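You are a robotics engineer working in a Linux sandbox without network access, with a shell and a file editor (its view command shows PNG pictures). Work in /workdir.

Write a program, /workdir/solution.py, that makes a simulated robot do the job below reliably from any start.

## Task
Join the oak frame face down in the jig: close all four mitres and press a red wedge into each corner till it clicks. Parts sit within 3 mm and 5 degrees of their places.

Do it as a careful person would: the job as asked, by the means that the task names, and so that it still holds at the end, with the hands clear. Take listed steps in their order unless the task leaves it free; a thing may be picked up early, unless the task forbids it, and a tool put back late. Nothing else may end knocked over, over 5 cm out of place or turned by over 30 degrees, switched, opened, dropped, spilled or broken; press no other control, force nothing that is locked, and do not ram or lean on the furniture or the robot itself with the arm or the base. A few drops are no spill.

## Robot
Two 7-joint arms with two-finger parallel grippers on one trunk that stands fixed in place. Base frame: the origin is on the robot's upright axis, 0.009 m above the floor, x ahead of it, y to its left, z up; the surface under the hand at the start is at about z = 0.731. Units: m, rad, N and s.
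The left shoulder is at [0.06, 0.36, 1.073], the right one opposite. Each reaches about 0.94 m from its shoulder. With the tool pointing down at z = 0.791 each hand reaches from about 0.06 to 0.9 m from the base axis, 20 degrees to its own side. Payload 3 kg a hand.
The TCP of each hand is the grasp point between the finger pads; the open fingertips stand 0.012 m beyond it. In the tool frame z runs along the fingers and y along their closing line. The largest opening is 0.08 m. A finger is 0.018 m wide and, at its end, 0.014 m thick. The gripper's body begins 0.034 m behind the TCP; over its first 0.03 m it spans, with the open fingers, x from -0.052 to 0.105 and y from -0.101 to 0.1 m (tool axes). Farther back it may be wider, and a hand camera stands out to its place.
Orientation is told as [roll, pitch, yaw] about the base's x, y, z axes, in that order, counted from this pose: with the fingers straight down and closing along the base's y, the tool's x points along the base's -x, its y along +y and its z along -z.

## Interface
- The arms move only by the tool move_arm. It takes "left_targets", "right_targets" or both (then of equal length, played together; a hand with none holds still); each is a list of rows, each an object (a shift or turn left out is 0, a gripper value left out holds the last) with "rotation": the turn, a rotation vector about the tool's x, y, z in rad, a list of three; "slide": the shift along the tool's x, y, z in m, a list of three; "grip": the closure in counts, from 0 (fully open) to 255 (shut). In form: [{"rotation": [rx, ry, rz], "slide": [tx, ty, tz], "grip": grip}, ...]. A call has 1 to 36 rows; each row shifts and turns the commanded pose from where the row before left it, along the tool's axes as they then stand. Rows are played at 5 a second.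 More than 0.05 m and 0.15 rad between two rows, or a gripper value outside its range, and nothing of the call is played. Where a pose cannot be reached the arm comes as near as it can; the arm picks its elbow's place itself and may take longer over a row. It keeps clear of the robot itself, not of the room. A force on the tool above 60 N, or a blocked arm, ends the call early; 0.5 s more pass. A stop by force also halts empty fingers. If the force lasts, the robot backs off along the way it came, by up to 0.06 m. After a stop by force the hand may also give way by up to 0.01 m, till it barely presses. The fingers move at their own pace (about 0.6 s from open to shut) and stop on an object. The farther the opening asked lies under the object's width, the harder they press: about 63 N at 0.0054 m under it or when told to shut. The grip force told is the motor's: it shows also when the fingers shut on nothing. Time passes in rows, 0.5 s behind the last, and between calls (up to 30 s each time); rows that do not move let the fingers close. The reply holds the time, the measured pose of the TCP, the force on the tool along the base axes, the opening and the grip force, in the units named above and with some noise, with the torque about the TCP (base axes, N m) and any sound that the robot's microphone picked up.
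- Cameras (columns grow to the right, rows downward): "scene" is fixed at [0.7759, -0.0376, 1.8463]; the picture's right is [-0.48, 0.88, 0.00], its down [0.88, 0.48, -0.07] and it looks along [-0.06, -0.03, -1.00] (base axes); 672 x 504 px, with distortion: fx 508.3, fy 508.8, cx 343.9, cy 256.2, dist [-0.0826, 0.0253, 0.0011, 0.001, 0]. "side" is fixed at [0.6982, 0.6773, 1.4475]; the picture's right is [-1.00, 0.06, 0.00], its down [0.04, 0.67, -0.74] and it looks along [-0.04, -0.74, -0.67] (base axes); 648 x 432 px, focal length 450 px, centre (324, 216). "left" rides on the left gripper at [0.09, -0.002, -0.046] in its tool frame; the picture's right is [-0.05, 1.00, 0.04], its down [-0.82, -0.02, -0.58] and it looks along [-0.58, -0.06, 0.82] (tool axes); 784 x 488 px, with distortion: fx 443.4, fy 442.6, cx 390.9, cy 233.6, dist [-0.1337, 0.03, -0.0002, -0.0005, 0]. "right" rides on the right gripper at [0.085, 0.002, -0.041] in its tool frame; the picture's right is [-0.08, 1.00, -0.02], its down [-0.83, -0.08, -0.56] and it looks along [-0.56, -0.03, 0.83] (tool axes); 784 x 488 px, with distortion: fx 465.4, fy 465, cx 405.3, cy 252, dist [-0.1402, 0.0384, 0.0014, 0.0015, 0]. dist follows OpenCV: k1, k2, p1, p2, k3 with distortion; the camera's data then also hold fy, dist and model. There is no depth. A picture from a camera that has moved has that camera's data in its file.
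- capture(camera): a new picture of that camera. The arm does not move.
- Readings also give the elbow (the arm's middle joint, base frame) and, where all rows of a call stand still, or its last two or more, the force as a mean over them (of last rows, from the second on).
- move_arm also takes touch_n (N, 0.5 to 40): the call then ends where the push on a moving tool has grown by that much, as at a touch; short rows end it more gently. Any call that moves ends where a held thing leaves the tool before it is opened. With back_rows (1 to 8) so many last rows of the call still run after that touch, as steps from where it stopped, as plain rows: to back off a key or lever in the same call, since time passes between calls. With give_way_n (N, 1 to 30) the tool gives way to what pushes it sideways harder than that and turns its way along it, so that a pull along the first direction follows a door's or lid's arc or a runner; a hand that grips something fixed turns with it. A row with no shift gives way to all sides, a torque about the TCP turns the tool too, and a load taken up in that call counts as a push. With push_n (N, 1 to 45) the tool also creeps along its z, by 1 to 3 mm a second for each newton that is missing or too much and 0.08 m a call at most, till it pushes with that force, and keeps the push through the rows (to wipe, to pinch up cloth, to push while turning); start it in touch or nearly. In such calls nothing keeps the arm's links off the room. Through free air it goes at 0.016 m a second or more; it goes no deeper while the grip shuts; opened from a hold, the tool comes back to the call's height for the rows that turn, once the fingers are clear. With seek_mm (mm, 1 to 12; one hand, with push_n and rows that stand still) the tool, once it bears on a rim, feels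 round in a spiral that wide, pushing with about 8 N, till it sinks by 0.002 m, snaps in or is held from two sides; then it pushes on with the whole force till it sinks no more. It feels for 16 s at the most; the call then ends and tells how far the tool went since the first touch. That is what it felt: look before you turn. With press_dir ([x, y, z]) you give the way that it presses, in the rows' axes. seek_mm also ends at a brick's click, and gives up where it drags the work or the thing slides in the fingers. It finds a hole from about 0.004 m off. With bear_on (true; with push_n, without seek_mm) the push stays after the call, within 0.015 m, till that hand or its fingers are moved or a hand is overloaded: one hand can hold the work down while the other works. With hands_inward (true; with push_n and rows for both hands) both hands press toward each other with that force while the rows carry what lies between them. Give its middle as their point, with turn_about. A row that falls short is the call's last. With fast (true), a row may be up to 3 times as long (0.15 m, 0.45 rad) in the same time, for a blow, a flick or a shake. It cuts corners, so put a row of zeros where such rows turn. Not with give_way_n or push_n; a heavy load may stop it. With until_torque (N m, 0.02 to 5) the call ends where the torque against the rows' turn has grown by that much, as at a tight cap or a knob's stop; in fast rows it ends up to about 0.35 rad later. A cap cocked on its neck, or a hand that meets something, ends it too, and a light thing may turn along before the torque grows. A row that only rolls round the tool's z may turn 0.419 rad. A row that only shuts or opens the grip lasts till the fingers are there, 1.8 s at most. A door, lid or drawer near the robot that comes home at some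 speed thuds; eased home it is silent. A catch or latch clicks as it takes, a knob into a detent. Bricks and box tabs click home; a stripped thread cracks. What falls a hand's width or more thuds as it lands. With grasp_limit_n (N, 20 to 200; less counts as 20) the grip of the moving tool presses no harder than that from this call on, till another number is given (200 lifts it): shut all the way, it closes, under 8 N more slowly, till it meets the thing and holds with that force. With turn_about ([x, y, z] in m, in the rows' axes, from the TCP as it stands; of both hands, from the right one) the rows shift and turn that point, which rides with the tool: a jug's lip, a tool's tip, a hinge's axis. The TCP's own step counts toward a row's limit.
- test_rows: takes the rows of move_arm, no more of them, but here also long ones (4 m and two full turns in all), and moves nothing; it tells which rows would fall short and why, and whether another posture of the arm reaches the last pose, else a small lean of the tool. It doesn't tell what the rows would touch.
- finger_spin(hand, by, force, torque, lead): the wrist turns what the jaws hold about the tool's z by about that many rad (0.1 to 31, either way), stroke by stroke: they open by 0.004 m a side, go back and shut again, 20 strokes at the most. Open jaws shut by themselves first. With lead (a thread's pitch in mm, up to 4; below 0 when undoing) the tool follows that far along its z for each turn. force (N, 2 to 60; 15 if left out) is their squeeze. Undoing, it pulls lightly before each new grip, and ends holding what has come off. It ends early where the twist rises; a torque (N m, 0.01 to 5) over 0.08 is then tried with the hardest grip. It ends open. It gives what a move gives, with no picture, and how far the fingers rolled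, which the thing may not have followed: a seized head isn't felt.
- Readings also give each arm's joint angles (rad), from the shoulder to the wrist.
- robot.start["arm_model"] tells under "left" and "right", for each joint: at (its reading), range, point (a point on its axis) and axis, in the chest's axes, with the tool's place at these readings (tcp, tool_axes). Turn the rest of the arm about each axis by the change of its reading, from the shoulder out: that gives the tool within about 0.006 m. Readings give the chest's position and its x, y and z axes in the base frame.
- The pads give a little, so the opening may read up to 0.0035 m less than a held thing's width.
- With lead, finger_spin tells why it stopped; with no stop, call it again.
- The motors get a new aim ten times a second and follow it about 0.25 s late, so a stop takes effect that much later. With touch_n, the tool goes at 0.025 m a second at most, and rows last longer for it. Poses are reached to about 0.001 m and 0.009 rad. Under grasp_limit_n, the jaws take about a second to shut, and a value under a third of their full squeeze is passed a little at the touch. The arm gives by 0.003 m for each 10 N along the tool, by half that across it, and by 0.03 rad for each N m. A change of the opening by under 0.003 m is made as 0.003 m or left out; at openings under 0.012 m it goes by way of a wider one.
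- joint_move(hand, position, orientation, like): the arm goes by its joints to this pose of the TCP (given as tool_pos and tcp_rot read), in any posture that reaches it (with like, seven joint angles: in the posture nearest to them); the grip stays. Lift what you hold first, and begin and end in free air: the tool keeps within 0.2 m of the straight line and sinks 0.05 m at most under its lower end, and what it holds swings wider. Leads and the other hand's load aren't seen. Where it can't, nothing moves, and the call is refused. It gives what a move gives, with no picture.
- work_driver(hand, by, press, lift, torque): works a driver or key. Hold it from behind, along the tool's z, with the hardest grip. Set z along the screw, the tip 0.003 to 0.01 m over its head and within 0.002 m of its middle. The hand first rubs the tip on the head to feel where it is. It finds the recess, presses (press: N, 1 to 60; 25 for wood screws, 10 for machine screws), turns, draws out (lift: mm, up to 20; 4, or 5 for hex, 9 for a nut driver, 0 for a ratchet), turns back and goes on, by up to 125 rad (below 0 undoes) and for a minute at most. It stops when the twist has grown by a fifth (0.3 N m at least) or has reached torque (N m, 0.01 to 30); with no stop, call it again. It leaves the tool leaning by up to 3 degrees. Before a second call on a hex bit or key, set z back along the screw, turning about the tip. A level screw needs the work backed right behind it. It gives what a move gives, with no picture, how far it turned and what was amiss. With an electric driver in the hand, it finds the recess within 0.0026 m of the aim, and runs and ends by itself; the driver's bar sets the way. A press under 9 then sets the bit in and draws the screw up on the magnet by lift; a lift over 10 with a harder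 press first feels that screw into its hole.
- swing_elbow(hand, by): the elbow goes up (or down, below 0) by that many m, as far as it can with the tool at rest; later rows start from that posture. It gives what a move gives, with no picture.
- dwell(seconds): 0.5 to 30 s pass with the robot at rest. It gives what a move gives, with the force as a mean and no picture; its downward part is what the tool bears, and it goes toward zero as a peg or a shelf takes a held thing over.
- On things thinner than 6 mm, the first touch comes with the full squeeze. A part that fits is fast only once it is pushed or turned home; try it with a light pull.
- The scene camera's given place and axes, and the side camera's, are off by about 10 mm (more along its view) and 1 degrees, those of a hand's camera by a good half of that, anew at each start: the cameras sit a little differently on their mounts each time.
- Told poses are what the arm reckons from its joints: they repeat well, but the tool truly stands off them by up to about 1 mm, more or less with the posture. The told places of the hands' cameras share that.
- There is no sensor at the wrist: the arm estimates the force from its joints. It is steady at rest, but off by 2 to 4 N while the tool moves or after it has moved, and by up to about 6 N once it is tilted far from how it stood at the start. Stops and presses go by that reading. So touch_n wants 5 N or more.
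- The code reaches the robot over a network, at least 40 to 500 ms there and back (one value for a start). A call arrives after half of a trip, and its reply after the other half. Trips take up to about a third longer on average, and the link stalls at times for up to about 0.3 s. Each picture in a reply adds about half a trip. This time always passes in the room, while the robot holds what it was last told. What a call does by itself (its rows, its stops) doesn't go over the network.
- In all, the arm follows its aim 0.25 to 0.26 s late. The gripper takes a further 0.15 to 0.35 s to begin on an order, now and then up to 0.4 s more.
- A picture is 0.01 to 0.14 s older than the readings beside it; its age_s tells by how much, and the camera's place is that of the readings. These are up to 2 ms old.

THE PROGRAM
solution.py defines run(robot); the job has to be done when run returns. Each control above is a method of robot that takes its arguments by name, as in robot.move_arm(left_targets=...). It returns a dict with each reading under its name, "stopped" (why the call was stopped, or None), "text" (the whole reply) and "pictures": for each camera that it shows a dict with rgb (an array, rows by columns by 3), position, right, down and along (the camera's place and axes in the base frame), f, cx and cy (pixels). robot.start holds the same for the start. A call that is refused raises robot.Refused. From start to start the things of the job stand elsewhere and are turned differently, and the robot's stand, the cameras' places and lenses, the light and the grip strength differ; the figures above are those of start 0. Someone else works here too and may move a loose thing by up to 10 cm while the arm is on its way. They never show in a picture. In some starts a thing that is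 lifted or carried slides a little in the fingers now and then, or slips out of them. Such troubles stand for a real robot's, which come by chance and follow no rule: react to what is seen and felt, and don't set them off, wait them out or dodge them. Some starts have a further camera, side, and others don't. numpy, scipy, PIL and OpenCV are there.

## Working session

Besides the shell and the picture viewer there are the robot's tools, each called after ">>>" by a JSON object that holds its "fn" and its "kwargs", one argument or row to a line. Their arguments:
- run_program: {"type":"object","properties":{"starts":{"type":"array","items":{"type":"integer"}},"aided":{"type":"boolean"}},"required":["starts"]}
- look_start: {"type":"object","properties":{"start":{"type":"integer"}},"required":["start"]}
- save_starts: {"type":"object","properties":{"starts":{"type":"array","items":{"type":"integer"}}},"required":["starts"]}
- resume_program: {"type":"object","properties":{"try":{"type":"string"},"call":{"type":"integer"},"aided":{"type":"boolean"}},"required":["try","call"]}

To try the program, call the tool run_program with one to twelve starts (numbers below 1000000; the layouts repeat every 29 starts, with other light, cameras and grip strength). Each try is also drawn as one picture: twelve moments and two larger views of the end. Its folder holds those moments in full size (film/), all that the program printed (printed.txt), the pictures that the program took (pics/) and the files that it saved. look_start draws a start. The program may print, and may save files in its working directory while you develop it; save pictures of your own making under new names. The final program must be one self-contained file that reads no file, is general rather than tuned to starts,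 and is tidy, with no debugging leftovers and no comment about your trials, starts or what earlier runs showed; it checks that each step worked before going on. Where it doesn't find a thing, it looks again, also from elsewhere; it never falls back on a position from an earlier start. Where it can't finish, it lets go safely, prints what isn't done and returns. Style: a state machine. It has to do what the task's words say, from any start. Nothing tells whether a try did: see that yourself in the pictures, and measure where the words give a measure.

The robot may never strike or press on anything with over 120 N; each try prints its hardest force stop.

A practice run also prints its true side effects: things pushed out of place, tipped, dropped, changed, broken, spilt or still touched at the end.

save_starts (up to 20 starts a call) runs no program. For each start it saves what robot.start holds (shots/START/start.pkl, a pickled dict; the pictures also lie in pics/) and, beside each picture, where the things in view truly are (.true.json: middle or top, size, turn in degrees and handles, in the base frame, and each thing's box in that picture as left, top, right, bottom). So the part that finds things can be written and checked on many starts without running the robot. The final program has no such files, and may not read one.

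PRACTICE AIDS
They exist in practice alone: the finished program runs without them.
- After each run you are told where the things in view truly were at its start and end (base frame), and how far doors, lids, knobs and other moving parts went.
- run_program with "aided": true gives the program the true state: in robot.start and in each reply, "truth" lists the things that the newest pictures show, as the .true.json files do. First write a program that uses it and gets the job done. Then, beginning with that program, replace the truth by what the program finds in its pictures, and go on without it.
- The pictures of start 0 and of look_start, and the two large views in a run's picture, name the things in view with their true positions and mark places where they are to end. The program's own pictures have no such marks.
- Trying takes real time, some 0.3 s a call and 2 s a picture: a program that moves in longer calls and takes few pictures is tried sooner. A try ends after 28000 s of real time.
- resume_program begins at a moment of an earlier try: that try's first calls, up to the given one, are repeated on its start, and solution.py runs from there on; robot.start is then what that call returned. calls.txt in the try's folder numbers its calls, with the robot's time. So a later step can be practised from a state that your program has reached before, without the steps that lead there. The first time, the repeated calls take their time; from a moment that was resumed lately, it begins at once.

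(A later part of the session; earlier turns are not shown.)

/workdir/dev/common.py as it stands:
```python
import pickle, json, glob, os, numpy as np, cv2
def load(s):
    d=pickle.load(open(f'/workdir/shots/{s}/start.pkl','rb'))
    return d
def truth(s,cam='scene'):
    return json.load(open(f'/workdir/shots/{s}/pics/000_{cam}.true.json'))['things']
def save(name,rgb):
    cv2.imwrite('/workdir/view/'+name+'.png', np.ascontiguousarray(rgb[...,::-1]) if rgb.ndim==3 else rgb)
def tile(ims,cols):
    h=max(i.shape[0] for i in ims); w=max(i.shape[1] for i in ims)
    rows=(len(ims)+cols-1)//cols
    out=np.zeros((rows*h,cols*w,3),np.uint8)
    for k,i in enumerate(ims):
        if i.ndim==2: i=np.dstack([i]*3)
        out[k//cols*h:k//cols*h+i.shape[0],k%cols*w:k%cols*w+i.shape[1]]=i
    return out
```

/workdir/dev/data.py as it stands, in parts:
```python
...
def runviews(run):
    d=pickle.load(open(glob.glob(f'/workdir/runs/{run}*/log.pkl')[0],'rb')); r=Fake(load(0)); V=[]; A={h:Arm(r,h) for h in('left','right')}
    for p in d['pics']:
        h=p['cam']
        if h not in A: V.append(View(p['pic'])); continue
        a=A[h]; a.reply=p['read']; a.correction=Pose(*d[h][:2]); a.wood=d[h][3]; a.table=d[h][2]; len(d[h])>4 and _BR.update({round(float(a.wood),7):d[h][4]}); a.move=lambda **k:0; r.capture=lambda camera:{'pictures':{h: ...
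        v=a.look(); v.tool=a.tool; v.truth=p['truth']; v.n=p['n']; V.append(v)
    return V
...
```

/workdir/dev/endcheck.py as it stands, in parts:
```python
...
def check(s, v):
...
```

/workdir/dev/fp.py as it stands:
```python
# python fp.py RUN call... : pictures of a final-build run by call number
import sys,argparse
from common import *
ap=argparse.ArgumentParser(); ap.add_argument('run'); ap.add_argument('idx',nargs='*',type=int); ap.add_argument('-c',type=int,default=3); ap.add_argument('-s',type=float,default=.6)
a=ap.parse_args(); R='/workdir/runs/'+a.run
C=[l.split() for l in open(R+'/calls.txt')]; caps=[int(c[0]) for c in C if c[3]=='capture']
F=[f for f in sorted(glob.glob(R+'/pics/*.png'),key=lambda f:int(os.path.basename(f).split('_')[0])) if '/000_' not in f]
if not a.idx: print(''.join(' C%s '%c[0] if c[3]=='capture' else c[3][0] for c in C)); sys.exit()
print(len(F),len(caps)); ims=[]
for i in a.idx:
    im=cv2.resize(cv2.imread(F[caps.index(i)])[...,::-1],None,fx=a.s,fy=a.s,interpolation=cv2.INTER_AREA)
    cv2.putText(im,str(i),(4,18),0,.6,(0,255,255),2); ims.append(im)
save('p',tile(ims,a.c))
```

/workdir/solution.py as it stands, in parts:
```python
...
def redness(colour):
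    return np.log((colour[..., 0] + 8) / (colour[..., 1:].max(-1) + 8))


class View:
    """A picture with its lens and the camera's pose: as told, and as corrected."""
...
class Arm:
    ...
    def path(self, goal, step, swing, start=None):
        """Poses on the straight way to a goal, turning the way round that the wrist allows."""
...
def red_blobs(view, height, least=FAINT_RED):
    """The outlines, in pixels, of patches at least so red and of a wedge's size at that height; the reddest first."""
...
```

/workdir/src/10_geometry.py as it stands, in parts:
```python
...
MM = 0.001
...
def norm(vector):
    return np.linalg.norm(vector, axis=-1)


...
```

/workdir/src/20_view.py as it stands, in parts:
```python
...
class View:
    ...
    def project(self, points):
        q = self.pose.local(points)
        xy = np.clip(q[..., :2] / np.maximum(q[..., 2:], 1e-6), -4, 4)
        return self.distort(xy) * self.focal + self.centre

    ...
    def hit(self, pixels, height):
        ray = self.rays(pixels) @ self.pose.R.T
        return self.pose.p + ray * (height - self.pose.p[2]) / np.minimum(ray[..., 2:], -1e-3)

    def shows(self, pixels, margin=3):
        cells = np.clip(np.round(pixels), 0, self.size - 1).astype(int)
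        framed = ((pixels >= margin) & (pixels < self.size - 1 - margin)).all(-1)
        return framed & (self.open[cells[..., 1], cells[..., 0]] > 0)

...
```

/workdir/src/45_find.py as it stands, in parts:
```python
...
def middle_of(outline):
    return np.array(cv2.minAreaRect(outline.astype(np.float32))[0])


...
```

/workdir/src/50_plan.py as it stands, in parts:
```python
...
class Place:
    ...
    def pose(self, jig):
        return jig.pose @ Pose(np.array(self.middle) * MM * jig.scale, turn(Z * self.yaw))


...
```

```bash
cd /workdir/dev && cat > endcheck2.py <<'EOF'
from endcheck import check
from common import *
T='''3100 707 -135 760 -173 715 -201 772 7 798 -123 772 97 699 -68 772 -173 616 -146 772 -83 605 -77 777 -173 809 -192 777 7 622 -215 777 -84 792 -54 777 -83
3101 680 -41 742 -167 666 21 754 -167 765 -22 754 103 695 -103 754 13 596 -61 754 -77 578 3 758 13 753 43 758 103 783 -86 758 -167 608 -126 758 102
3102 774 -84 757 -85 842 -78 770 95 765 11 770 -175 705 -90 770 -85 782 -179 770 5 837 20 774 95 710 -188 774 -85 693 7 774 -175 854 -176 774 -174
3103 735 -61 744 152 764 -5 755 152 812 -101 755 62 706 -117 755 -28 658 -21 755 -118 686 39 759 -28 625 -78 759 63 845 -44 759 62 784 -161 759 152
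3104 707 -120 756 89 641 -119 768 -91 705 -211 768 -1 773 -122 768 89 708 -29 768 179 636 -213 772 89 774 -216 772 -1 778 -28 772 -91 639 -25 772 -1
3105 669 -207 746 175 676 -137 759 175 573 -198 758 -95 663 -277 759 -5 765 -216 759 85 775 -143 763 85 761 -289 763 175 577 -125 763 -6 563 -271 763 84
3106 684 14 754 82 756 4 767 81 670 -84 767 -8 612 25 767 -98 699 113 767 172 625 127 772 171 744 -99 772 -8 594 -76 772 81 775 105 772 -98
3107 611 -39 761 -4 607 -102 772 -4 697 -45 772 86 615 23 772 176 524 -34 772 -94 695 -111 777 176 704 20 777 -94 526 32 777 176 517 -99 777 -94
3108 614 -3 745 -83 679 5 757 97 604 87 757 -173 549 -10 757 -83 625 -92 757 7 536 82 762 -174 557 -102 762 -84 693 -87 762 -173 672 97 762 96
3109 587 -147 756 76 523 -131 768 -104 610 -58 768 166 652 -163 768 76 565 -235 768 -14 678 -72 772 -104 497 -221 772 -104 632 -255 772 166 543 -38 772 166
3110 722 -3 763 -15 740 63 775 165 812 -27 775 75 704 -68 775 -15 632 21 775 -105 796 -96 779 -15 833 41 779 75 648 91 779 -15 611 -46 779 -105
3111 756 -104 758 -82 690 -112 770 -82 767 -193 770 7 820 -95 770 97 744 -14 770 -172 835 -187 775 -172 699 -205 775 -83 811 -2 775 -82 675 -20 775 -173
3112 656 -56 747 -96 725 -62 760 84 665 40 760 174 587 -49 760 -96 647 -151 760 -6 738 36 764 -95 719 -161 764 -5 574 -147 764 -97 593 50 764 -6
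3113 665 -105 757 -92 594 -102 770 -92 668 -7 770 178 736 -107 770 88 662 -202 770 -2 587 -202 774 88 594 -2 774 178 736 -207 774 178 742 -6 774 -92
3114 731 -45 743 -73 795 -25 755 107 758 -134 755 17 666 -65 755 -73 703 44 755 -163 770 67 760 -73 635 26 760 17 826 -116 760 -163 691 -157 760 107
3115 652 -22 756 -91 587 -20 767 -91 651 -111 767 -1 718 -23 767 89 654 68 767 179 586 73 772 179 719 -116 772 179 723 70 772 -91 582 -113 772 -91
3116 752 -185 762 -174 760 -256 774 6 850 -175 774 96 745 -114 774 -174 655 -195 774 -84 861 -249 779 6 659 -270 779 -84 644 -121 779 6 845 -100 779 96
3117 672 -71 762 -76 605 -87 775 -76 694 -163 775 14 739 -54 775 104 649 22 775 -167 579 8 779 13 719 41 779 -76 625 -182 779 -76 765 -149 779 14
3118 633 -180 752 -85 565 -187 765 -85 624 -86 765 -174 702 -174 765 95 642 -274 765 5 571 -284 769 95 696 -77 769 -85 553 -90 769 -175 714 -271 769 6
3119 571 -202 744 13 555 -131 757 -167 668 -179 757 103 587 -272 757 13 475 -224 757 -77 687 -252 762 13 489 -298 762 103 455 -151 762 13 654 -105 762 102
3120 631 -41 761 -164 650 -107 774 16 722 -14 774 106 611 26 774 -164 539 -67 774 -74 557 -138 779 106 705 57 779 -74 746 -83 779 -164 516 2 779 -164
3121 677 -177 750 -82 740 -169 761 98 689 -263 761 8 615 -185 761 -82 666 -91 761 -172 731 -80 765 98 754 -257 765 7 600 -97 765 -173 624 -274 765 -82
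3122 707 -41 749 -93 636 -38 762 -93 703 -139 762 -3 779 -44 762 87 712 58 762 178 637 64 767 -2 778 -146 767 177 628 -139 767 87 787 58 767 -92
3123 711 -117 757 -16 694 -180 768 -16 626 -93 768 -106 730 -55 768 164 797 -142 768 74 781 -208 773 164 818 -78 773 74 642 -27 773 -16 605 -157 773 74
3124 673 -59 747 12 687 -122 759 12 586 -78 759 -78 660 4 759 -168 760 -40 759 102 748 26 763 -78 598 -144 763 -78 570 -12 763 -168 776 -106 763 -168
3125 626 -211 744 -104 559 -194 757 -104 649 -119 757 166 693 -227 757 76 603 -303 757 -14 580 -98 761 166 672 -323 761 166 720 -133 761 -104 533 -288 761 -104
3126 645 -173 744 -24 620 -230 755 -24 566 -139 755 -114 670 -116 755 156 723 -208 755 66 699 -269 759 156 537 -197 759 66 590 -78 759 -24 752 -149 759 -114
3127 623 -203 752 -167 638 -266 764 13 710 -182 764 103 609 -139 764 -167 536 -222 764 -77 728 -248 768 13 549 -289 768 103 698 -115 768 103 518 -157 768 13
3128 690 -64 755 -180 690 8 768 -180 788 -63 768 90 690 -135 768 0 592 -64 768 -90 589 -138 772 90 791 -138 772 -179 791 11 772 -90 589 11 772 -180'''
ims=[]
for l in T.split('\n'):
    s,*v=l.split(); check(s,np.array(v,float).reshape(-1,4)*[.001,.001,.001,1])
    f=sorted(glob.glob(f'/workdir/runs/0[45][901]_start{s}/film/*.png'))[-1]
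    im=cv2.resize(cv2.imread(f)[...,::-1],(320,240),interpolation=cv2.INTER_AREA); cv2.putText(im,s,(4,232),0,.6,(0,255,255),2); ims.append(im)
save('p',tile(ims,6))
EOF
python endcheck2.py; cd ..; echo slips: $(cat runs/0{49,50,51}_*/printed.txt | grep -c "left the tool\|slipped") in $(grep -l "left the tool\|slipped" runs/0{49,50,51}_*/printed.txt | wc -l) tries; cat runs/0{49,50,51}_*/printed.txt | grep -v "left the tool" | sort | uniq -c; cmp solution.py runs/051_start3128/solution.py && cmp solution.py runs/049_start3100/solution.py && echo same-as-tested; grep -n "open(\|truth\|DEV" solution.py
```

```text
3100 scale 0.994 max xy off 0.9 mm, max turn off 1 deg side z [12. 12. 12. 12.] wedge above side [5. 5. 5. 5.]
3101 scale 0.945 max xy off 1.0 mm, max turn off 1 deg side z [12. 12. 12. 12.] wedge above side [4. 4. 4. 4.]
3102 scale 1.033 max xy off 0.9 mm, max turn off 1 deg side z [13. 13. 13. 13.] wedge above side [4. 4. 4. 4.]
3103 scale 0.943 max xy off 0.2 mm, max turn off 1 deg side z [11. 11. 11. 11.] wedge above side [4. 4. 4. 4.]
3104 scale 0.989 max xy off 0.8 mm, max turn off 0 deg side z [12. 12. 12. 12.] wedge above side [4. 4. 4. 4.]
3105 scale 1.047 max xy off 0.5 mm, max turn off 1 deg side z [13. 12. 13. 13.] wedge above side [4.3 4.3 4.3 4.3]
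3106 scale 1.083 max xy off 0.9 mm, max turn off 1 deg side z [13. 13. 13. 13.] wedge above side [5. 5. 5. 5.]
3107 scale 0.939 max xy off 1.0 mm, max turn off 0 deg side z [11. 11. 11. 11.] wedge above side [5. 5. 5. 5.]
3108 scale 0.977 max xy off 1.0 mm, max turn off 1 deg side z [12. 12. 12. 12.] wedge above side [5. 5. 5. 5.]
3109 scale 0.993 max xy off 0.8 mm, max turn off 0 deg side z [12. 12. 12. 12.] wedge above side [4. 4. 4. 4.]
3110 scale 1.011 max xy off 0.7 mm, max turn off 0 deg side z [12. 12. 12. 12.] wedge above side [4. 4. 4. 4.]
3111 scale 0.981 max xy off 1.3 mm, max turn off 1 deg side z [12. 12. 12. 12.] wedge above side [5. 5. 5. 5.]
3112 scale 1.041 max xy off 0.8 mm, max turn off 1 deg side z [13. 13. 13. 13.] wedge above side [4. 4. 4. 4.]
3113 scale 1.059 max xy off 1.2 mm, max turn off 0 deg side z [13. 13. 13. 13.] wedge above side [4. 4. 4. 4.]
3114 scale 1.009 max xy off 0.8 mm, max turn off 0 deg side z [12. 12. 12. 12.] wedge above side [5. 5. 5. 5.]
3115 scale 0.978 max xy off 1.2 mm, max turn off 0 deg side z [11. 11. 11. 11.] wedge above side [5. 5. 5. 5.]
3116 scale 1.067 max xy off 0.7 mm, max turn off 0 deg side z [12. 12. 12. 12.] wedge above side [5. 5. 5. 5.]
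3117 scale 1.030 max xy off 1.1 mm, max turn off 1 deg side z [13. 13. 13. 13.] wedge above side [4. 4. 4. 4.]
3118 scale 1.026 max xy off 0.8 mm, max turn off 1 deg side z [13. 13. 13. 13.] wedge above side [4. 4. 4. 4.]
3119 scale 1.075 max xy off 1.0 mm, max turn off 1 deg side z [13. 13. 13. 13.] wedge above side [5. 5. 5. 5.]
3120 scale 1.037 max xy off 0.9 mm, max turn off 0 deg side z [13. 13. 13. 13.] wedge above side [5. 5. 5. 5.]
3121 scale 0.941 max xy off 0.6 mm, max turn off 1 deg side z [11. 11. 11. 11.] wedge above side [4. 4. 4. 4.]
3122 scale 1.072 max xy off 0.8 mm, max turn off 1 deg side z [13. 13. 13. 13.] wedge above side [5. 5. 5. 5.]
3123 scale 0.966 max xy off 1.2 mm, max turn off 0 deg side z [11. 11. 11. 11.] wedge above side [5. 5. 5. 5.]
3124 scale 0.962 max xy off 0.7 mm, max turn off 0 deg side z [12. 12. 12. 12.] wedge above side [4. 4. 4. 4.]
3125 scale 1.030 max xy off 0.8 mm, max turn off 0 deg side z [13. 13. 13. 13.] wedge above side [4. 4. 4. 4.]
3126 scale 0.932 max xy off 0.9 mm, max turn off 0 deg side z [11. 11. 11. 11.] wedge above side [4. 4. 4. 4.]
3127 scale 0.970 max xy off 1.2 mm, max turn off 0 deg side z [12. 12. 12. 12.] wedge above side [4. 4. 4. 4.]
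3128 scale 1.064 max xy off 0.8 mm, max turn off 1 deg side z [13. 13. 13. 13.] wedge above side [4. 4. 4. 4.]
slips: 14 in 12 tries
     29 The frame is joined and all four wedges are home.
      2 choose: no wedge is in sight and within reach
      3 feel_wedge: a wedge does not click and seems to be upside down
      1 lay_side: the short side does not lie true in its seat
      1 pick: the fingers met something beside the short side
      3 pick: the fingers missed the wedge
      2 pick: the long side is not where it was
      1 pick: the wedge is not where it was
      1 press_wedge: a wedge did not click and is not seen in its pocket
same-as-tested
```

View /workdir/view/p.png

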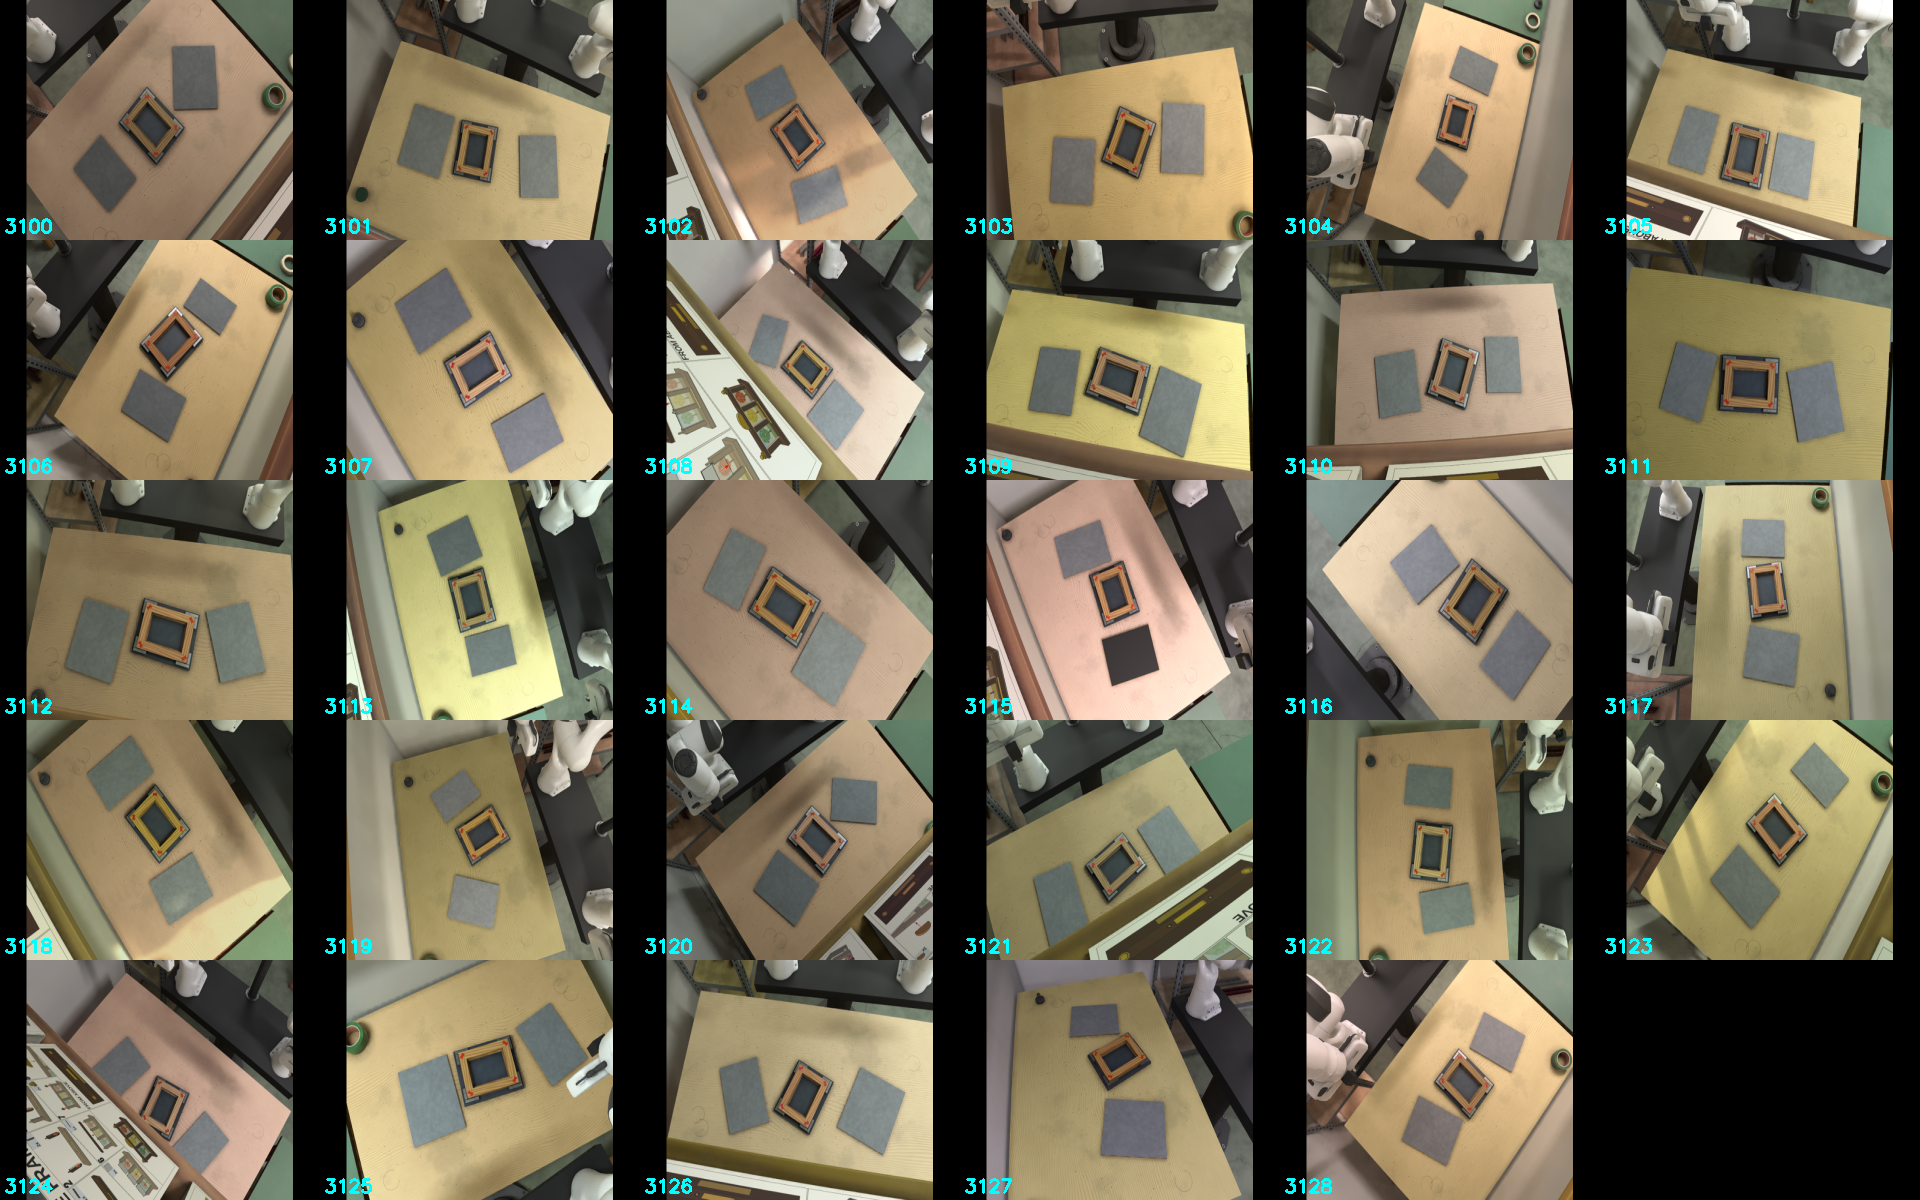

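View /workdir/runs/051_start3126/film.png

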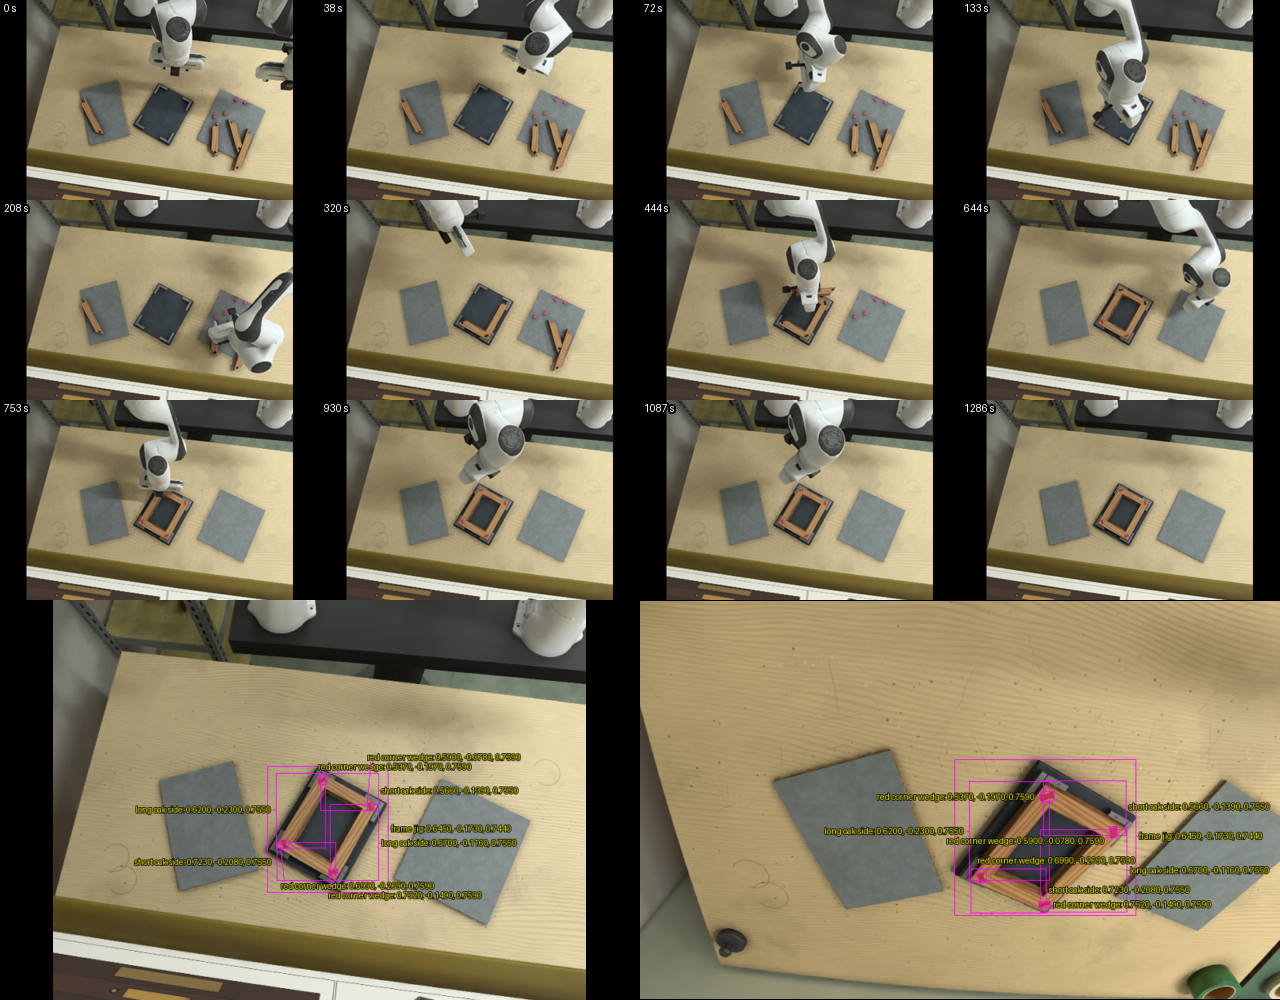

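```bash
cd /workdir && cmp solution.py bak/solution_049.py && cd dev && python fp.py 051_start3126 | fold -w 220 | tail -9
```

```text
jjjj C5 jjjm C10 jm C13 jjm C17 jm C20 jm C23 jjm C27 jm C30 jjm C34 jm C37 jjjjjm C44 jm C47 jjm C51 jm C54 jm C57 jjm C61 jm C64 jjm C68 jm C71 jjm C75 jm C78 jjm C82 jm C85 jm C88 jm C91 jm C94 jjjjm C100 jjjjjjm C108
 jm C111 jm C114 jm C117 jm C120 jm C123 jjm C127 jm C130 jm C133 jm C136 jm C139 jm C142 jm C145 jm C148 jjjjjjjm C157 jm C160 jjjjmm C167 mmmmjjm C175 mmmmmjjm C184 jm C187 jjmm C192 mmmmjjjm C201 mmmmmmjjm C211 jm C21
4 jjjjjm C221 jm C224 jjmm C229 mmmmjjm C237 mmmmmmjjjjm C249 jm C252 jjjmm C258 mmmmmjjm C267 mmmmmjjjjjjm C280 jm C283 jjm C287 jm C290 jjjmm C296 mmmmjjm C304 mmmmmmjjm C314 jm C317 jm C320 jm C323 jjjjm C329 jm C332 
jjjmm C338 mmmmjjm C346 mmmmmmmmmmmjjm C361 jm C364 jjjjm C370 jm C373 jjjmm C379 mmmmmmjjm C389 jm C392 jjjm C397 jjm C401 jm C404 jjm C408 jm C411 jjmm C416 mmmmjjm C424 mmmmmmmmmmjm C437 jm C440 jjm C444 jm C447 jmm C
451 mmmmjjm C459 mmmmmmmmmmjjjjjjjm C478 jm C481 jjmm C486 mmmmjjjm C495 mmmmjjjjjjjmmmmmmmmmmmmmmmmmjjm C527 jm C530 jm C533 jm C536 jjm C540 jm C543 jjjm C548 jjm C552 jm C555 jjm C559 jjjjjjm C567 jjjjjjm C575 jjjjjjm
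 C583 jjjjjjm C591 jjjjm C597 jjjjjm C604 jm C607 jjm C611 jjm C615 jm C618 jjm C622 jjm C626 jm C629 jjjm C634 jm C637 jjjm C642 jjjjjm C649 jjjjjm C656 jm C659 jjm C663 jjm C667 jm C670 jjjm C675 jjjm C680 jjjm C685 jm
 C688 jjjm C693 jjjjjjm C701 jjjjjjm C709 jjjm C714 jm C717 jjjjjm C724 jjjjm C730 jjm C734 jm C737 jjm C741 jjm C745 jm C748 jjjjm C754 jm C757 jjjm C762 jjjjjm C769 jjjjjm C776 jm C779 jjm C783 jjm C787 jm C790 jjm C79
4 jjjm C799 jm C802 jjjjjjm C810 jjjjjjm C818 jm C821 jjjm C826 jjjjm C832 jjjjm C838 jjjm C843 jm C846 jmmmmmmmmmmmmmmmmmjmmmmmmmmjjmmmmmmmmjmmmmmmmmjjm C896 jm C899 jjj
```

```bash
cd /workdir/dev && python fp.py 051_start3126 495 527 533 536 552 555 843 846 896 -s 0.65
```

```text
167 167
```

View /workdir/view/p.png

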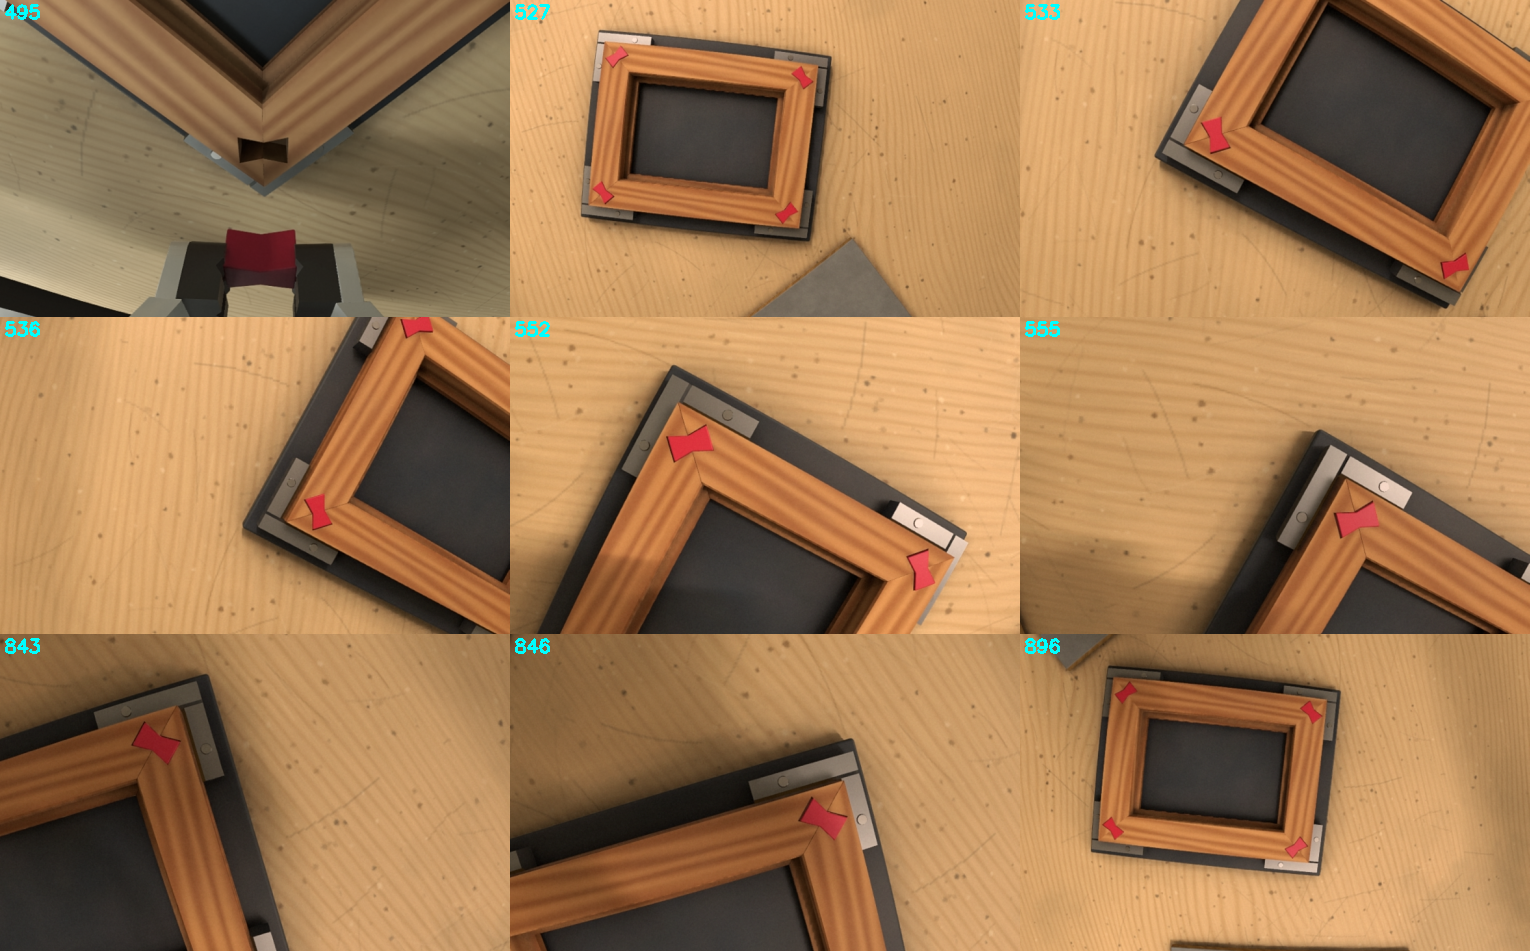

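```bash
cd /workdir && export OMP_NUM_THREADS=1 OPENBLAS_NUM_THREADS=1 && grep -n "redness\|_RED\|red_blobs\|is_red" solution.py && head -40 dev/y11.py; ls dev; cat > dev/z1.py <<'EOF'
import sys; sys.path.insert(0,'/workdir')
from common import *
import solution as S
R='/workdir/runs/051_start3126'
C=[l.split() for l in open(R+'/calls.txt')]; caps=[int(c[0]) for c in C if c[3]=='capture']
F=[f for f in sorted(glob.glob(R+'/pics/*.png'),key=lambda f:int(os.path.basename(f).split('_')[0])) if '/000_' not in f]
def pic(f):
    d=json.load(open(f[:-4]+'.json')); d['rgb']=np.ascontiguousarray(cv2.imread(f)[...,::-1]); return d
ims=[]
for c in (533,536,552):
    v=S.View(pic(F[caps.index(c)])); im=v.picture.copy()
    for b in S.red_blobs(v,.765): cv2.polylines(im,[b.astype(np.int32)],True,(0,255,255),2)
    col=v.rgb+8; r=S.redness(v.rgb); y=np.maximum(np.log(col[...,1]/col[...,2]),0)
    g=lambda x: np.dstack([np.clip(x*170,0,255).astype(np.uint8)]*3)
    print(c,len(S.red_blobs(v,.765)),np.percentile(r,(50,90,97,99,99.9)).round(2))
    ims+=[cv2.resize(i,None,fx=.6,fy=.6,interpolation=cv2.INTER_AREA) for i in (im,g(r),g(r-.5*y))]
save('p',tile(ims,3))
EOF
cd dev && python z1.py
```

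```text
219:def redness(colour):
653:FAINT_RED, CLEAR_RED = 0.55, 0.8  # oak in deep shade may pass for the first
818:def red_blobs(view, height, least=FAINT_RED):
820:    red = cv2.GaussianBlur(redness(view.rgb), (0, 0), 0.7) * view.open
838:def is_red(wedge, views, least=FAINT_RED):
842:               for view in views for blob in red_blobs(view, halves[0, 2], least))
850:    return [wedge for wedge in wedges if is_red(wedge, side.views)]
855:    blobs = [min(red_blobs(view, spot[2]), key=lambda blob: norm(middle_of(blob) - view.project(spot)), default=None)
1477:        for blob in red_blobs(view, self.table + 0.015, least=0.7 - 0.06 * self.searches):
1526:        if self.mouth.support < 0.45 or is_red(self.mouth, views, CLEAR_RED):
1800:        if pocket.part and is_red(pocket.part, self.look_at(pocket.part.pose.p, 0.2, 0.08)):
1851:            pocket.home = pocket.home and (is_red(pocket.part, bench.jig.views)
1852:                                           or is_red(pocket.part, self.look_at(pocket.part.pose.p, 0.2, 0.08)))
from data import *
from multiprocessing import Pool
def blobs(view,height):
    red = cv2.GaussianBlur(redness(view.rgb), (0, 0), 0.7) * view.open
    span = np.ones((int(0.035 * view.focal[0] / max(view.pose.p[2] - height, 0.05)),) * 2)
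    labels, _ = ndimage.label((red > 0.42) & (cv2.morphologyEx(red, cv2.MORPH_TOPHAT, span) > 0.3))
    for label in np.flatnonzero(np.bincount(labels.ravel()) > 40)[1:]:
        peak = np.percentile(red[labels == label], 90)
        patch = (labels == label) & (red > 0.6 * peak)
        outline = max(cv2.findContours(patch.astype(np.uint8), cv2.RETR_EXTERNAL, cv2.CHAIN_APPROX_NONE)[0], key=len)
        area = cv2.contourArea(view.hit(outline[:, 0], height)[:, :2].astype(np.float32) / MM)
        if 70 < area < 1100 and view.shows(outline[:, 0]).all():
            c=view.rgb[patch]; yield middle_of(outline[:,0]),peak,np.median(np.log((c[:,1]+8)/(c[:,2]+8))),np.median(c[:,0])
def one(f):
    run=f.split('/')[-2]; out=[]
    for k,v in enumerate(runviews(run)):
        if not v.arm or not v.truth or k<18 or k>130: continue
        T=[t for t in v.truth if 'wedge' in t['name']]
        for m,peak,gb,r in blobs(v,v.arm.table+.025):
            d=[norm(v.project(np.array(t['centre']))-m)*norm(v.pose.p-t['centre'])/450 for t in T]
            true=bool(d) and min(d)<.01; deep=true and T[np.argmin(d)]['centre'][2]>v.arm.table+.025
            out.append((true+deep*1,peak,gb,r,int(run[:3]),int(run.split('start')[1]),k,*m,norm(v.hit(m,v.arm.table)-v.pose.p)))
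    return out
if __name__=='__main__':
    cv2.setNumThreads(1)
    R=np.array(sum(map(one,sorted(glob.glob('/workdir/runs/02[58]*/log.txt')+glob.glob('/workdir/runs/03[12]*/log.txt'))),[])); np.save('y11.npy',R)
    R=R[R[:,-1]<.5]
    for k in range(3): S=R[R[:,0]==k]; print(k,len(S),*[np.percentile(x,[0,1,5,50,90,95,99,100]) for x in(S[:,1],S[:,2],S[:,1]-S[:,2])],sep='\n  ')
base.py
browns.pkl
c10.py
c11.py
c12.py
c13.pkl
c13.py
c14.py
c4.py
c9.py
cal0.pkl
cal1.pkl
cal1.py
calib.pkl
common.py
d1.py
d2.py
d2_normal.txt
d3.py
d4.py
d5.py
d6.py
d7.pkl
d7.py
d8.py
d9.py
data.py
drops.pkl
drops_true.pkl
e40.py
e41.py
e42.py
e43.py
e44.py
e45.py
e46.py
e_col.py
e_w1.py
ed.py
endcheck.py
endcheck2.py
f1.py
fp.py
g1.py
g10.py
g11.py
g12.py
g13.py
g14.py
g15.py
g16.py
g17.py
g2.py
g3.py
g4.py
g5.py
g6.py
g6_drops.pkl
g6_extra.pkl
g6_normal.pkl
g7.py
g8.py
g9.py
head.py
k1.py
lg.sh
lib.py
meas.py
mem_tail.py
mk.sh
mounts.pkl
normal.pkl
pics.py
q1.py
q2.py
q3.py
q4.py
r1.py
s1.py
s2.py
same.py
st.py
surv
t1.py
t2.py
tail.py
vis0.py
w1.py
w2.py
w3.py
x1.py
x2.py
x3.py
x4.py
x_head.py
y1.py
y10.py
y11.npy
y11.py
y2.py
y3.py
y4.py
y5.py
y6.py
y7.py
y8.py
y9.py
z1.py
z10.py
z2.py
z3.py
z4.py
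z5.py
z6.py
z7.py
z8.py
z9.py
533 2 [0.26 0.47 0.52 0.58 1.28]
536 0 [0.26 0.45 0.51 0.56 1.26]
552 2 [0.26 0.47 0.51 0.73 1.22]
```

View /workdir/view/p.png

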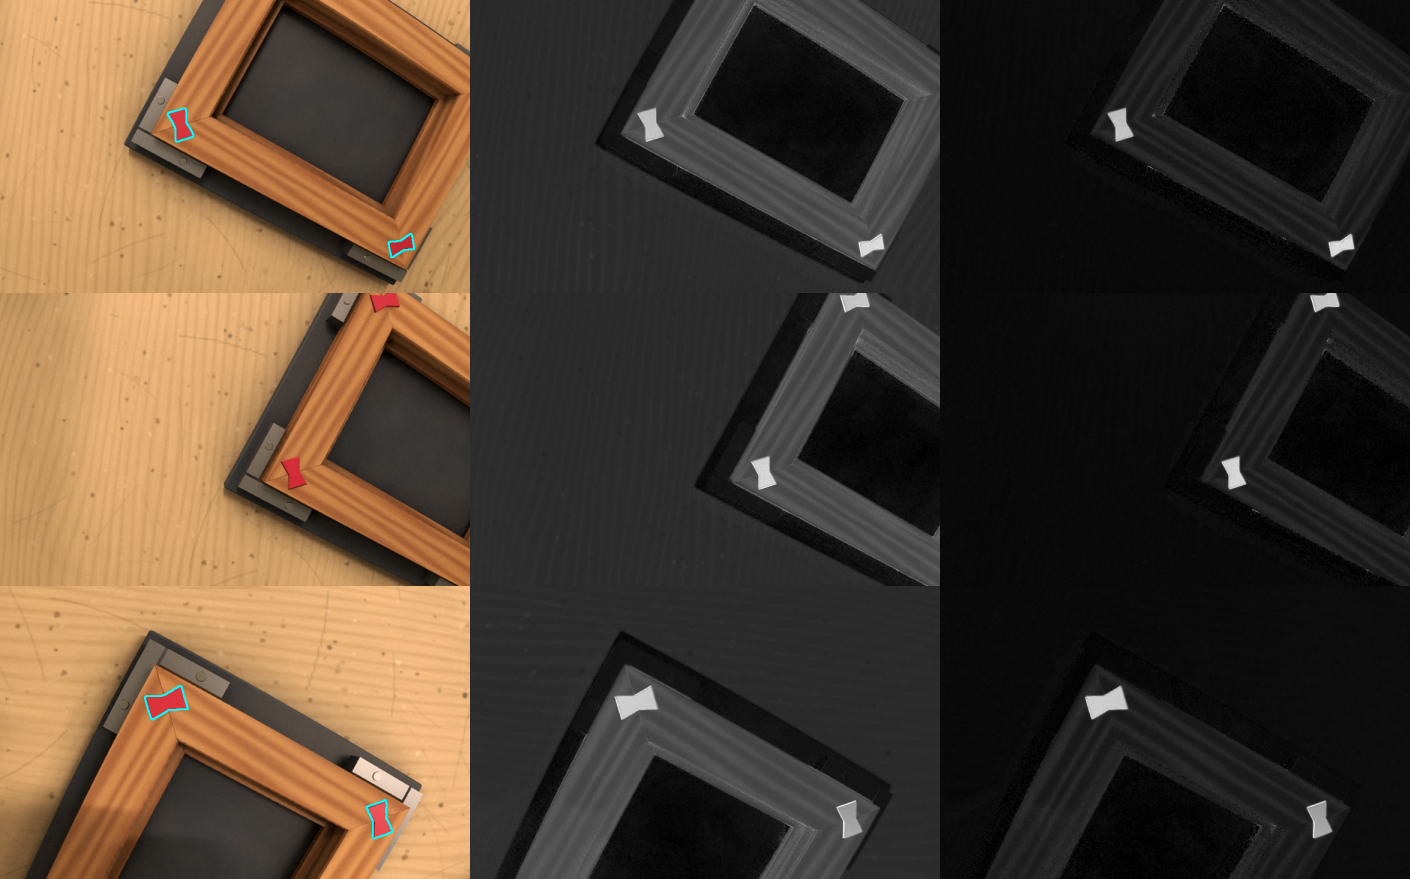

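```bash
cd /workdir/dev && export OMP_NUM_THREADS=1 OPENBLAS_NUM_THREADS=1 && cat data.py | head -50 && cat > red2.py <<'EOF'
from data import *
from multiprocessing import Pool
KS=(0,.25,.4,.55)
def blobs(view,height,k):
    c=np.log(view.rgb+8); r=c[...,0]-c[...,1:].max(-1)-k*np.maximum(c[...,1]-c[...,2],0)
    red = cv2.GaussianBlur(r, (0, 0), 0.7) * view.open
    span = np.ones((int(0.035 * view.focal[0] / max(view.pose.p[2] - height, 0.05)),) * 2)
    labels, _ = ndimage.label((red > 0.42) & (cv2.morphologyEx(red, cv2.MORPH_TOPHAT, span) > 0.3))
    for label in np.flatnonzero(np.bincount(labels.ravel()) > 40)[1:]:
        peak = np.percentile(red[labels == label], 90)
        patch = (labels == label) & (red > 0.6 * peak)
        outline = max(cv2.findContours(patch.astype(np.uint8), cv2.RETR_EXTERNAL, cv2.CHAIN_APPROX_NONE)[0], key=len)
        area = cv2.contourArea(view.hit(outline[:, 0], height)[:, :2].astype(np.float32) / MM)
        if 70 < area < 1100 and view.shows(outline[:, 0]).all(): yield middle_of(outline[:,0]),peak,area
def one(f):
    cv2.setNumThreads(1)
    run=f.split('/')[-2]; out=[]
    for n,v in enumerate(runviews(run)):
        if not v.arm or not v.truth or n<18 or n>130: continue
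        T=[t for t in v.truth if 'wedge' in t['name']]
        for k in KS:
          for m,peak,area in blobs(v,v.arm.table+.025,k):
            d=[norm(v.project(np.array(t['centre']))-m)*norm(v.pose.p-t['centre'])/450 for t in T]
            true=bool(d) and min(d)<.01; deep=true and T[np.argmin(d)]['centre'][2]>v.arm.table+.025
            out.append((k,true+deep*1,peak,area,int(run[:3]),int(run.split('start')[1]),n,np.argmin(d) if true else -1,norm(v.hit(m,v.arm.table)-v.pose.p)))
    return out
if __name__=='__main__':
    F=sorted(glob.glob('/workdir/runs/02[58]*/log.txt')+glob.glob('/workdir/runs/03[126]*/log.txt')); print(len(F))
    with Pool(2) as p: R=np.array(sum(p.map(one,F,1),[]))
    np.save('red2.npy',R); R=R[R[:,-1]<.5]
    for k in KS:
        print('k',k)
        for c,name in enumerate(('false','loose','in pocket')):
            S=R[(R[:,0]==k)&(R[:,1]==c)]
            print('  ',name,len(S),[int((S[:,2]>t).sum()) for t in(.5,.55,.6,.7,.8)],np.percentile(S[:,2],[0,1,5,50,100]).round(2) if len(S) else '')
EOF
time python red2.py
```

```text
from lib import *
import time
STARTS=[0,3,6,8,12,19,24,26,28,45,49,52]
class Fake:
    def __init__(s,st): s.start=st
def dataset(s):
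    d=pickle.load(open(f'/workdir/runs/011_start{s}/log.pkl','rb')); G={}
    r=Fake(load(0))
    for i,p in enumerate(d['pics']):
        h=p['cam']
        if h=='scene': G['scene']=[View(p['pic'])]; continue
        a=Arm(r,h); a.reply=p['read']; a.correction=Pose(*d[h][:2]); a.move=lambda **k:0; r.capture=lambda camera:{'pictures':{h:p['pic']}}
        v=a.look(); v.cam=h
        G.setdefault(d['tags'][i],[]).append(v)
    tr=d['pics'][0]['truth']; sc=tr[0]['size'][0]/.26
    T=[from_truth(t,sc) for t in tr if 'board' not in t['name']]
    for t,u in zip(T,tr): t.tilt=u['tilt']
    return G,T,(d['left'][2]+d['right'][2])/2,sc
def err(f,t,sym=2*np.pi):
    return np.r_[(f.pose.p-t.pose.p)*1000,np.degrees((heading(f.pose.R[:,0])-heading(t.pose.R[:,0])+sym/2)%sym-sym/2)]
import lib
lib.log=lambda *a:None
def runviews(run):
    d=pickle.load(open(glob.glob(f'/workdir/runs/{run}*/log.pkl')[0],'rb')); r=Fake(load(0)); V=[]; A={h:Arm(r,h) for h in('left','right')}
    for p in d['pics']:
        h=p['cam']
        if h not in A: V.append(View(p['pic'])); continue
        a=A[h]; a.reply=p['read']; a.correction=Pose(*d[h][:2]); a.wood=d[h][3]; a.table=d[h][2]; len(d[h])>4 and _BR.update({round(float(a.wood),7):d[h][4]}); a.move=lambda **k:0; r.capture=lambda camera:{'pictures':{h:p['pic']}}
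        v=a.look(); v.tool=a.tool; v.truth=p['truth']; v.n=p['n']; V.append(v)
    return V
def drops(name='drops'):
    r=Fake(load(0)); out=[]
    for x in pickle.load(open(f'/workdir/dev/{name}.pkl','rb')):
        V=[]
        for p in x['pics']:
            h=p['cam']; a=Arm(r,h); a.reply=p['read']; a.correction=Pose(*x[h][:2]); a.wood=x[h][3]; a.table=x[h][2]; a.move=lambda **k:0; r.capture=lambda camera:{'pictures':{h:p['pic']}}
            v=a.look(); v.truth=p['truth']; V.append(v)
        out.append((x['t'],x['sc'],V))
    return out
def extra():
    A=runviews('x_a'); B=runviews('x_b'); t=[u for u in A[0].truth if u['tilt']==180][0]
    u=dict(name='short oak side',centre=[.753,.043,.753],yaw=166.5,tilt=180)
    for v in B: v.truth=[u,dict(name='long oak side',centre=[.733,.162,.763],yaw=163,tilt=0),dict(name='long oak side',centre=[.773,-.121,.767],yaw=89,tilt=0)]
    return [(t,1.03,[A[i] for i in p]) for p in((0,2,3),(1,6,7),(10,12,13))]+[(u,.985,[B[i] for i in p]) for p in((0,2,3),(4,7,8))]
def samples(name): return extra() if name=='extra' else drops(name)
_BR=pickle.load(open('/workdir/dev/browns.pkl','rb')) if os.path.exists('/workdir/dev/browns.pkl') else {}
Arm.brown=property(lambda a:_BR[round(float(a.wood),7)],lambda a,v:None)
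40
k 0
   false 484 [258, 150, 80, 30, 14] [0.43 0.44 0.45 0.51 1.44]
   loose 3295 [3295, 3293, 3289, 3241, 3065] [0.53 0.68 0.77 1.07 1.68]
   in pocket 662 [660, 654, 648, 632, 588] [0.49 0.55 0.71 1.09 1.81]
k 0.25
   false 33 [29, 27, 25, 14, 11] [0.45 0.46 0.49 0.68 1.44]
   loose 3289 [3288, 3282, 3276, 3153, 2790] [0.49 0.64 0.72 0.99 1.65]
   in pocket 659 [653, 645, 638, 605, 533] [0.44 0.51 0.65 0.98 1.69]
k 0.4
   false 26 [24, 22, 19, 11, 9] [0.45 0.46 0.49 0.67 1.44]
   loose 3283 [3279, 3254, 3191, 2945, 2597] [0.46 0.55 0.63 0.96 1.62]
   in pocket 656 [648, 636, 610, 565, 498] [0.44 0.49 0.57 0.94 1.64]
k 0.55
   false 27 [26, 20, 19, 12, 8] [0.49 0.49 0.51 0.66 1.44]
   loose 3227 [3199, 3106, 3013, 2773, 2309] [0.44 0.5  0.58 0.93 1.6 ]
   in pocket 648 [621, 595, 577, 529, 444] [0.44 0.47 0.52 0.91 1.63]
real	3m7.969s
user	5m51.124s
sys	0m9.322s
```

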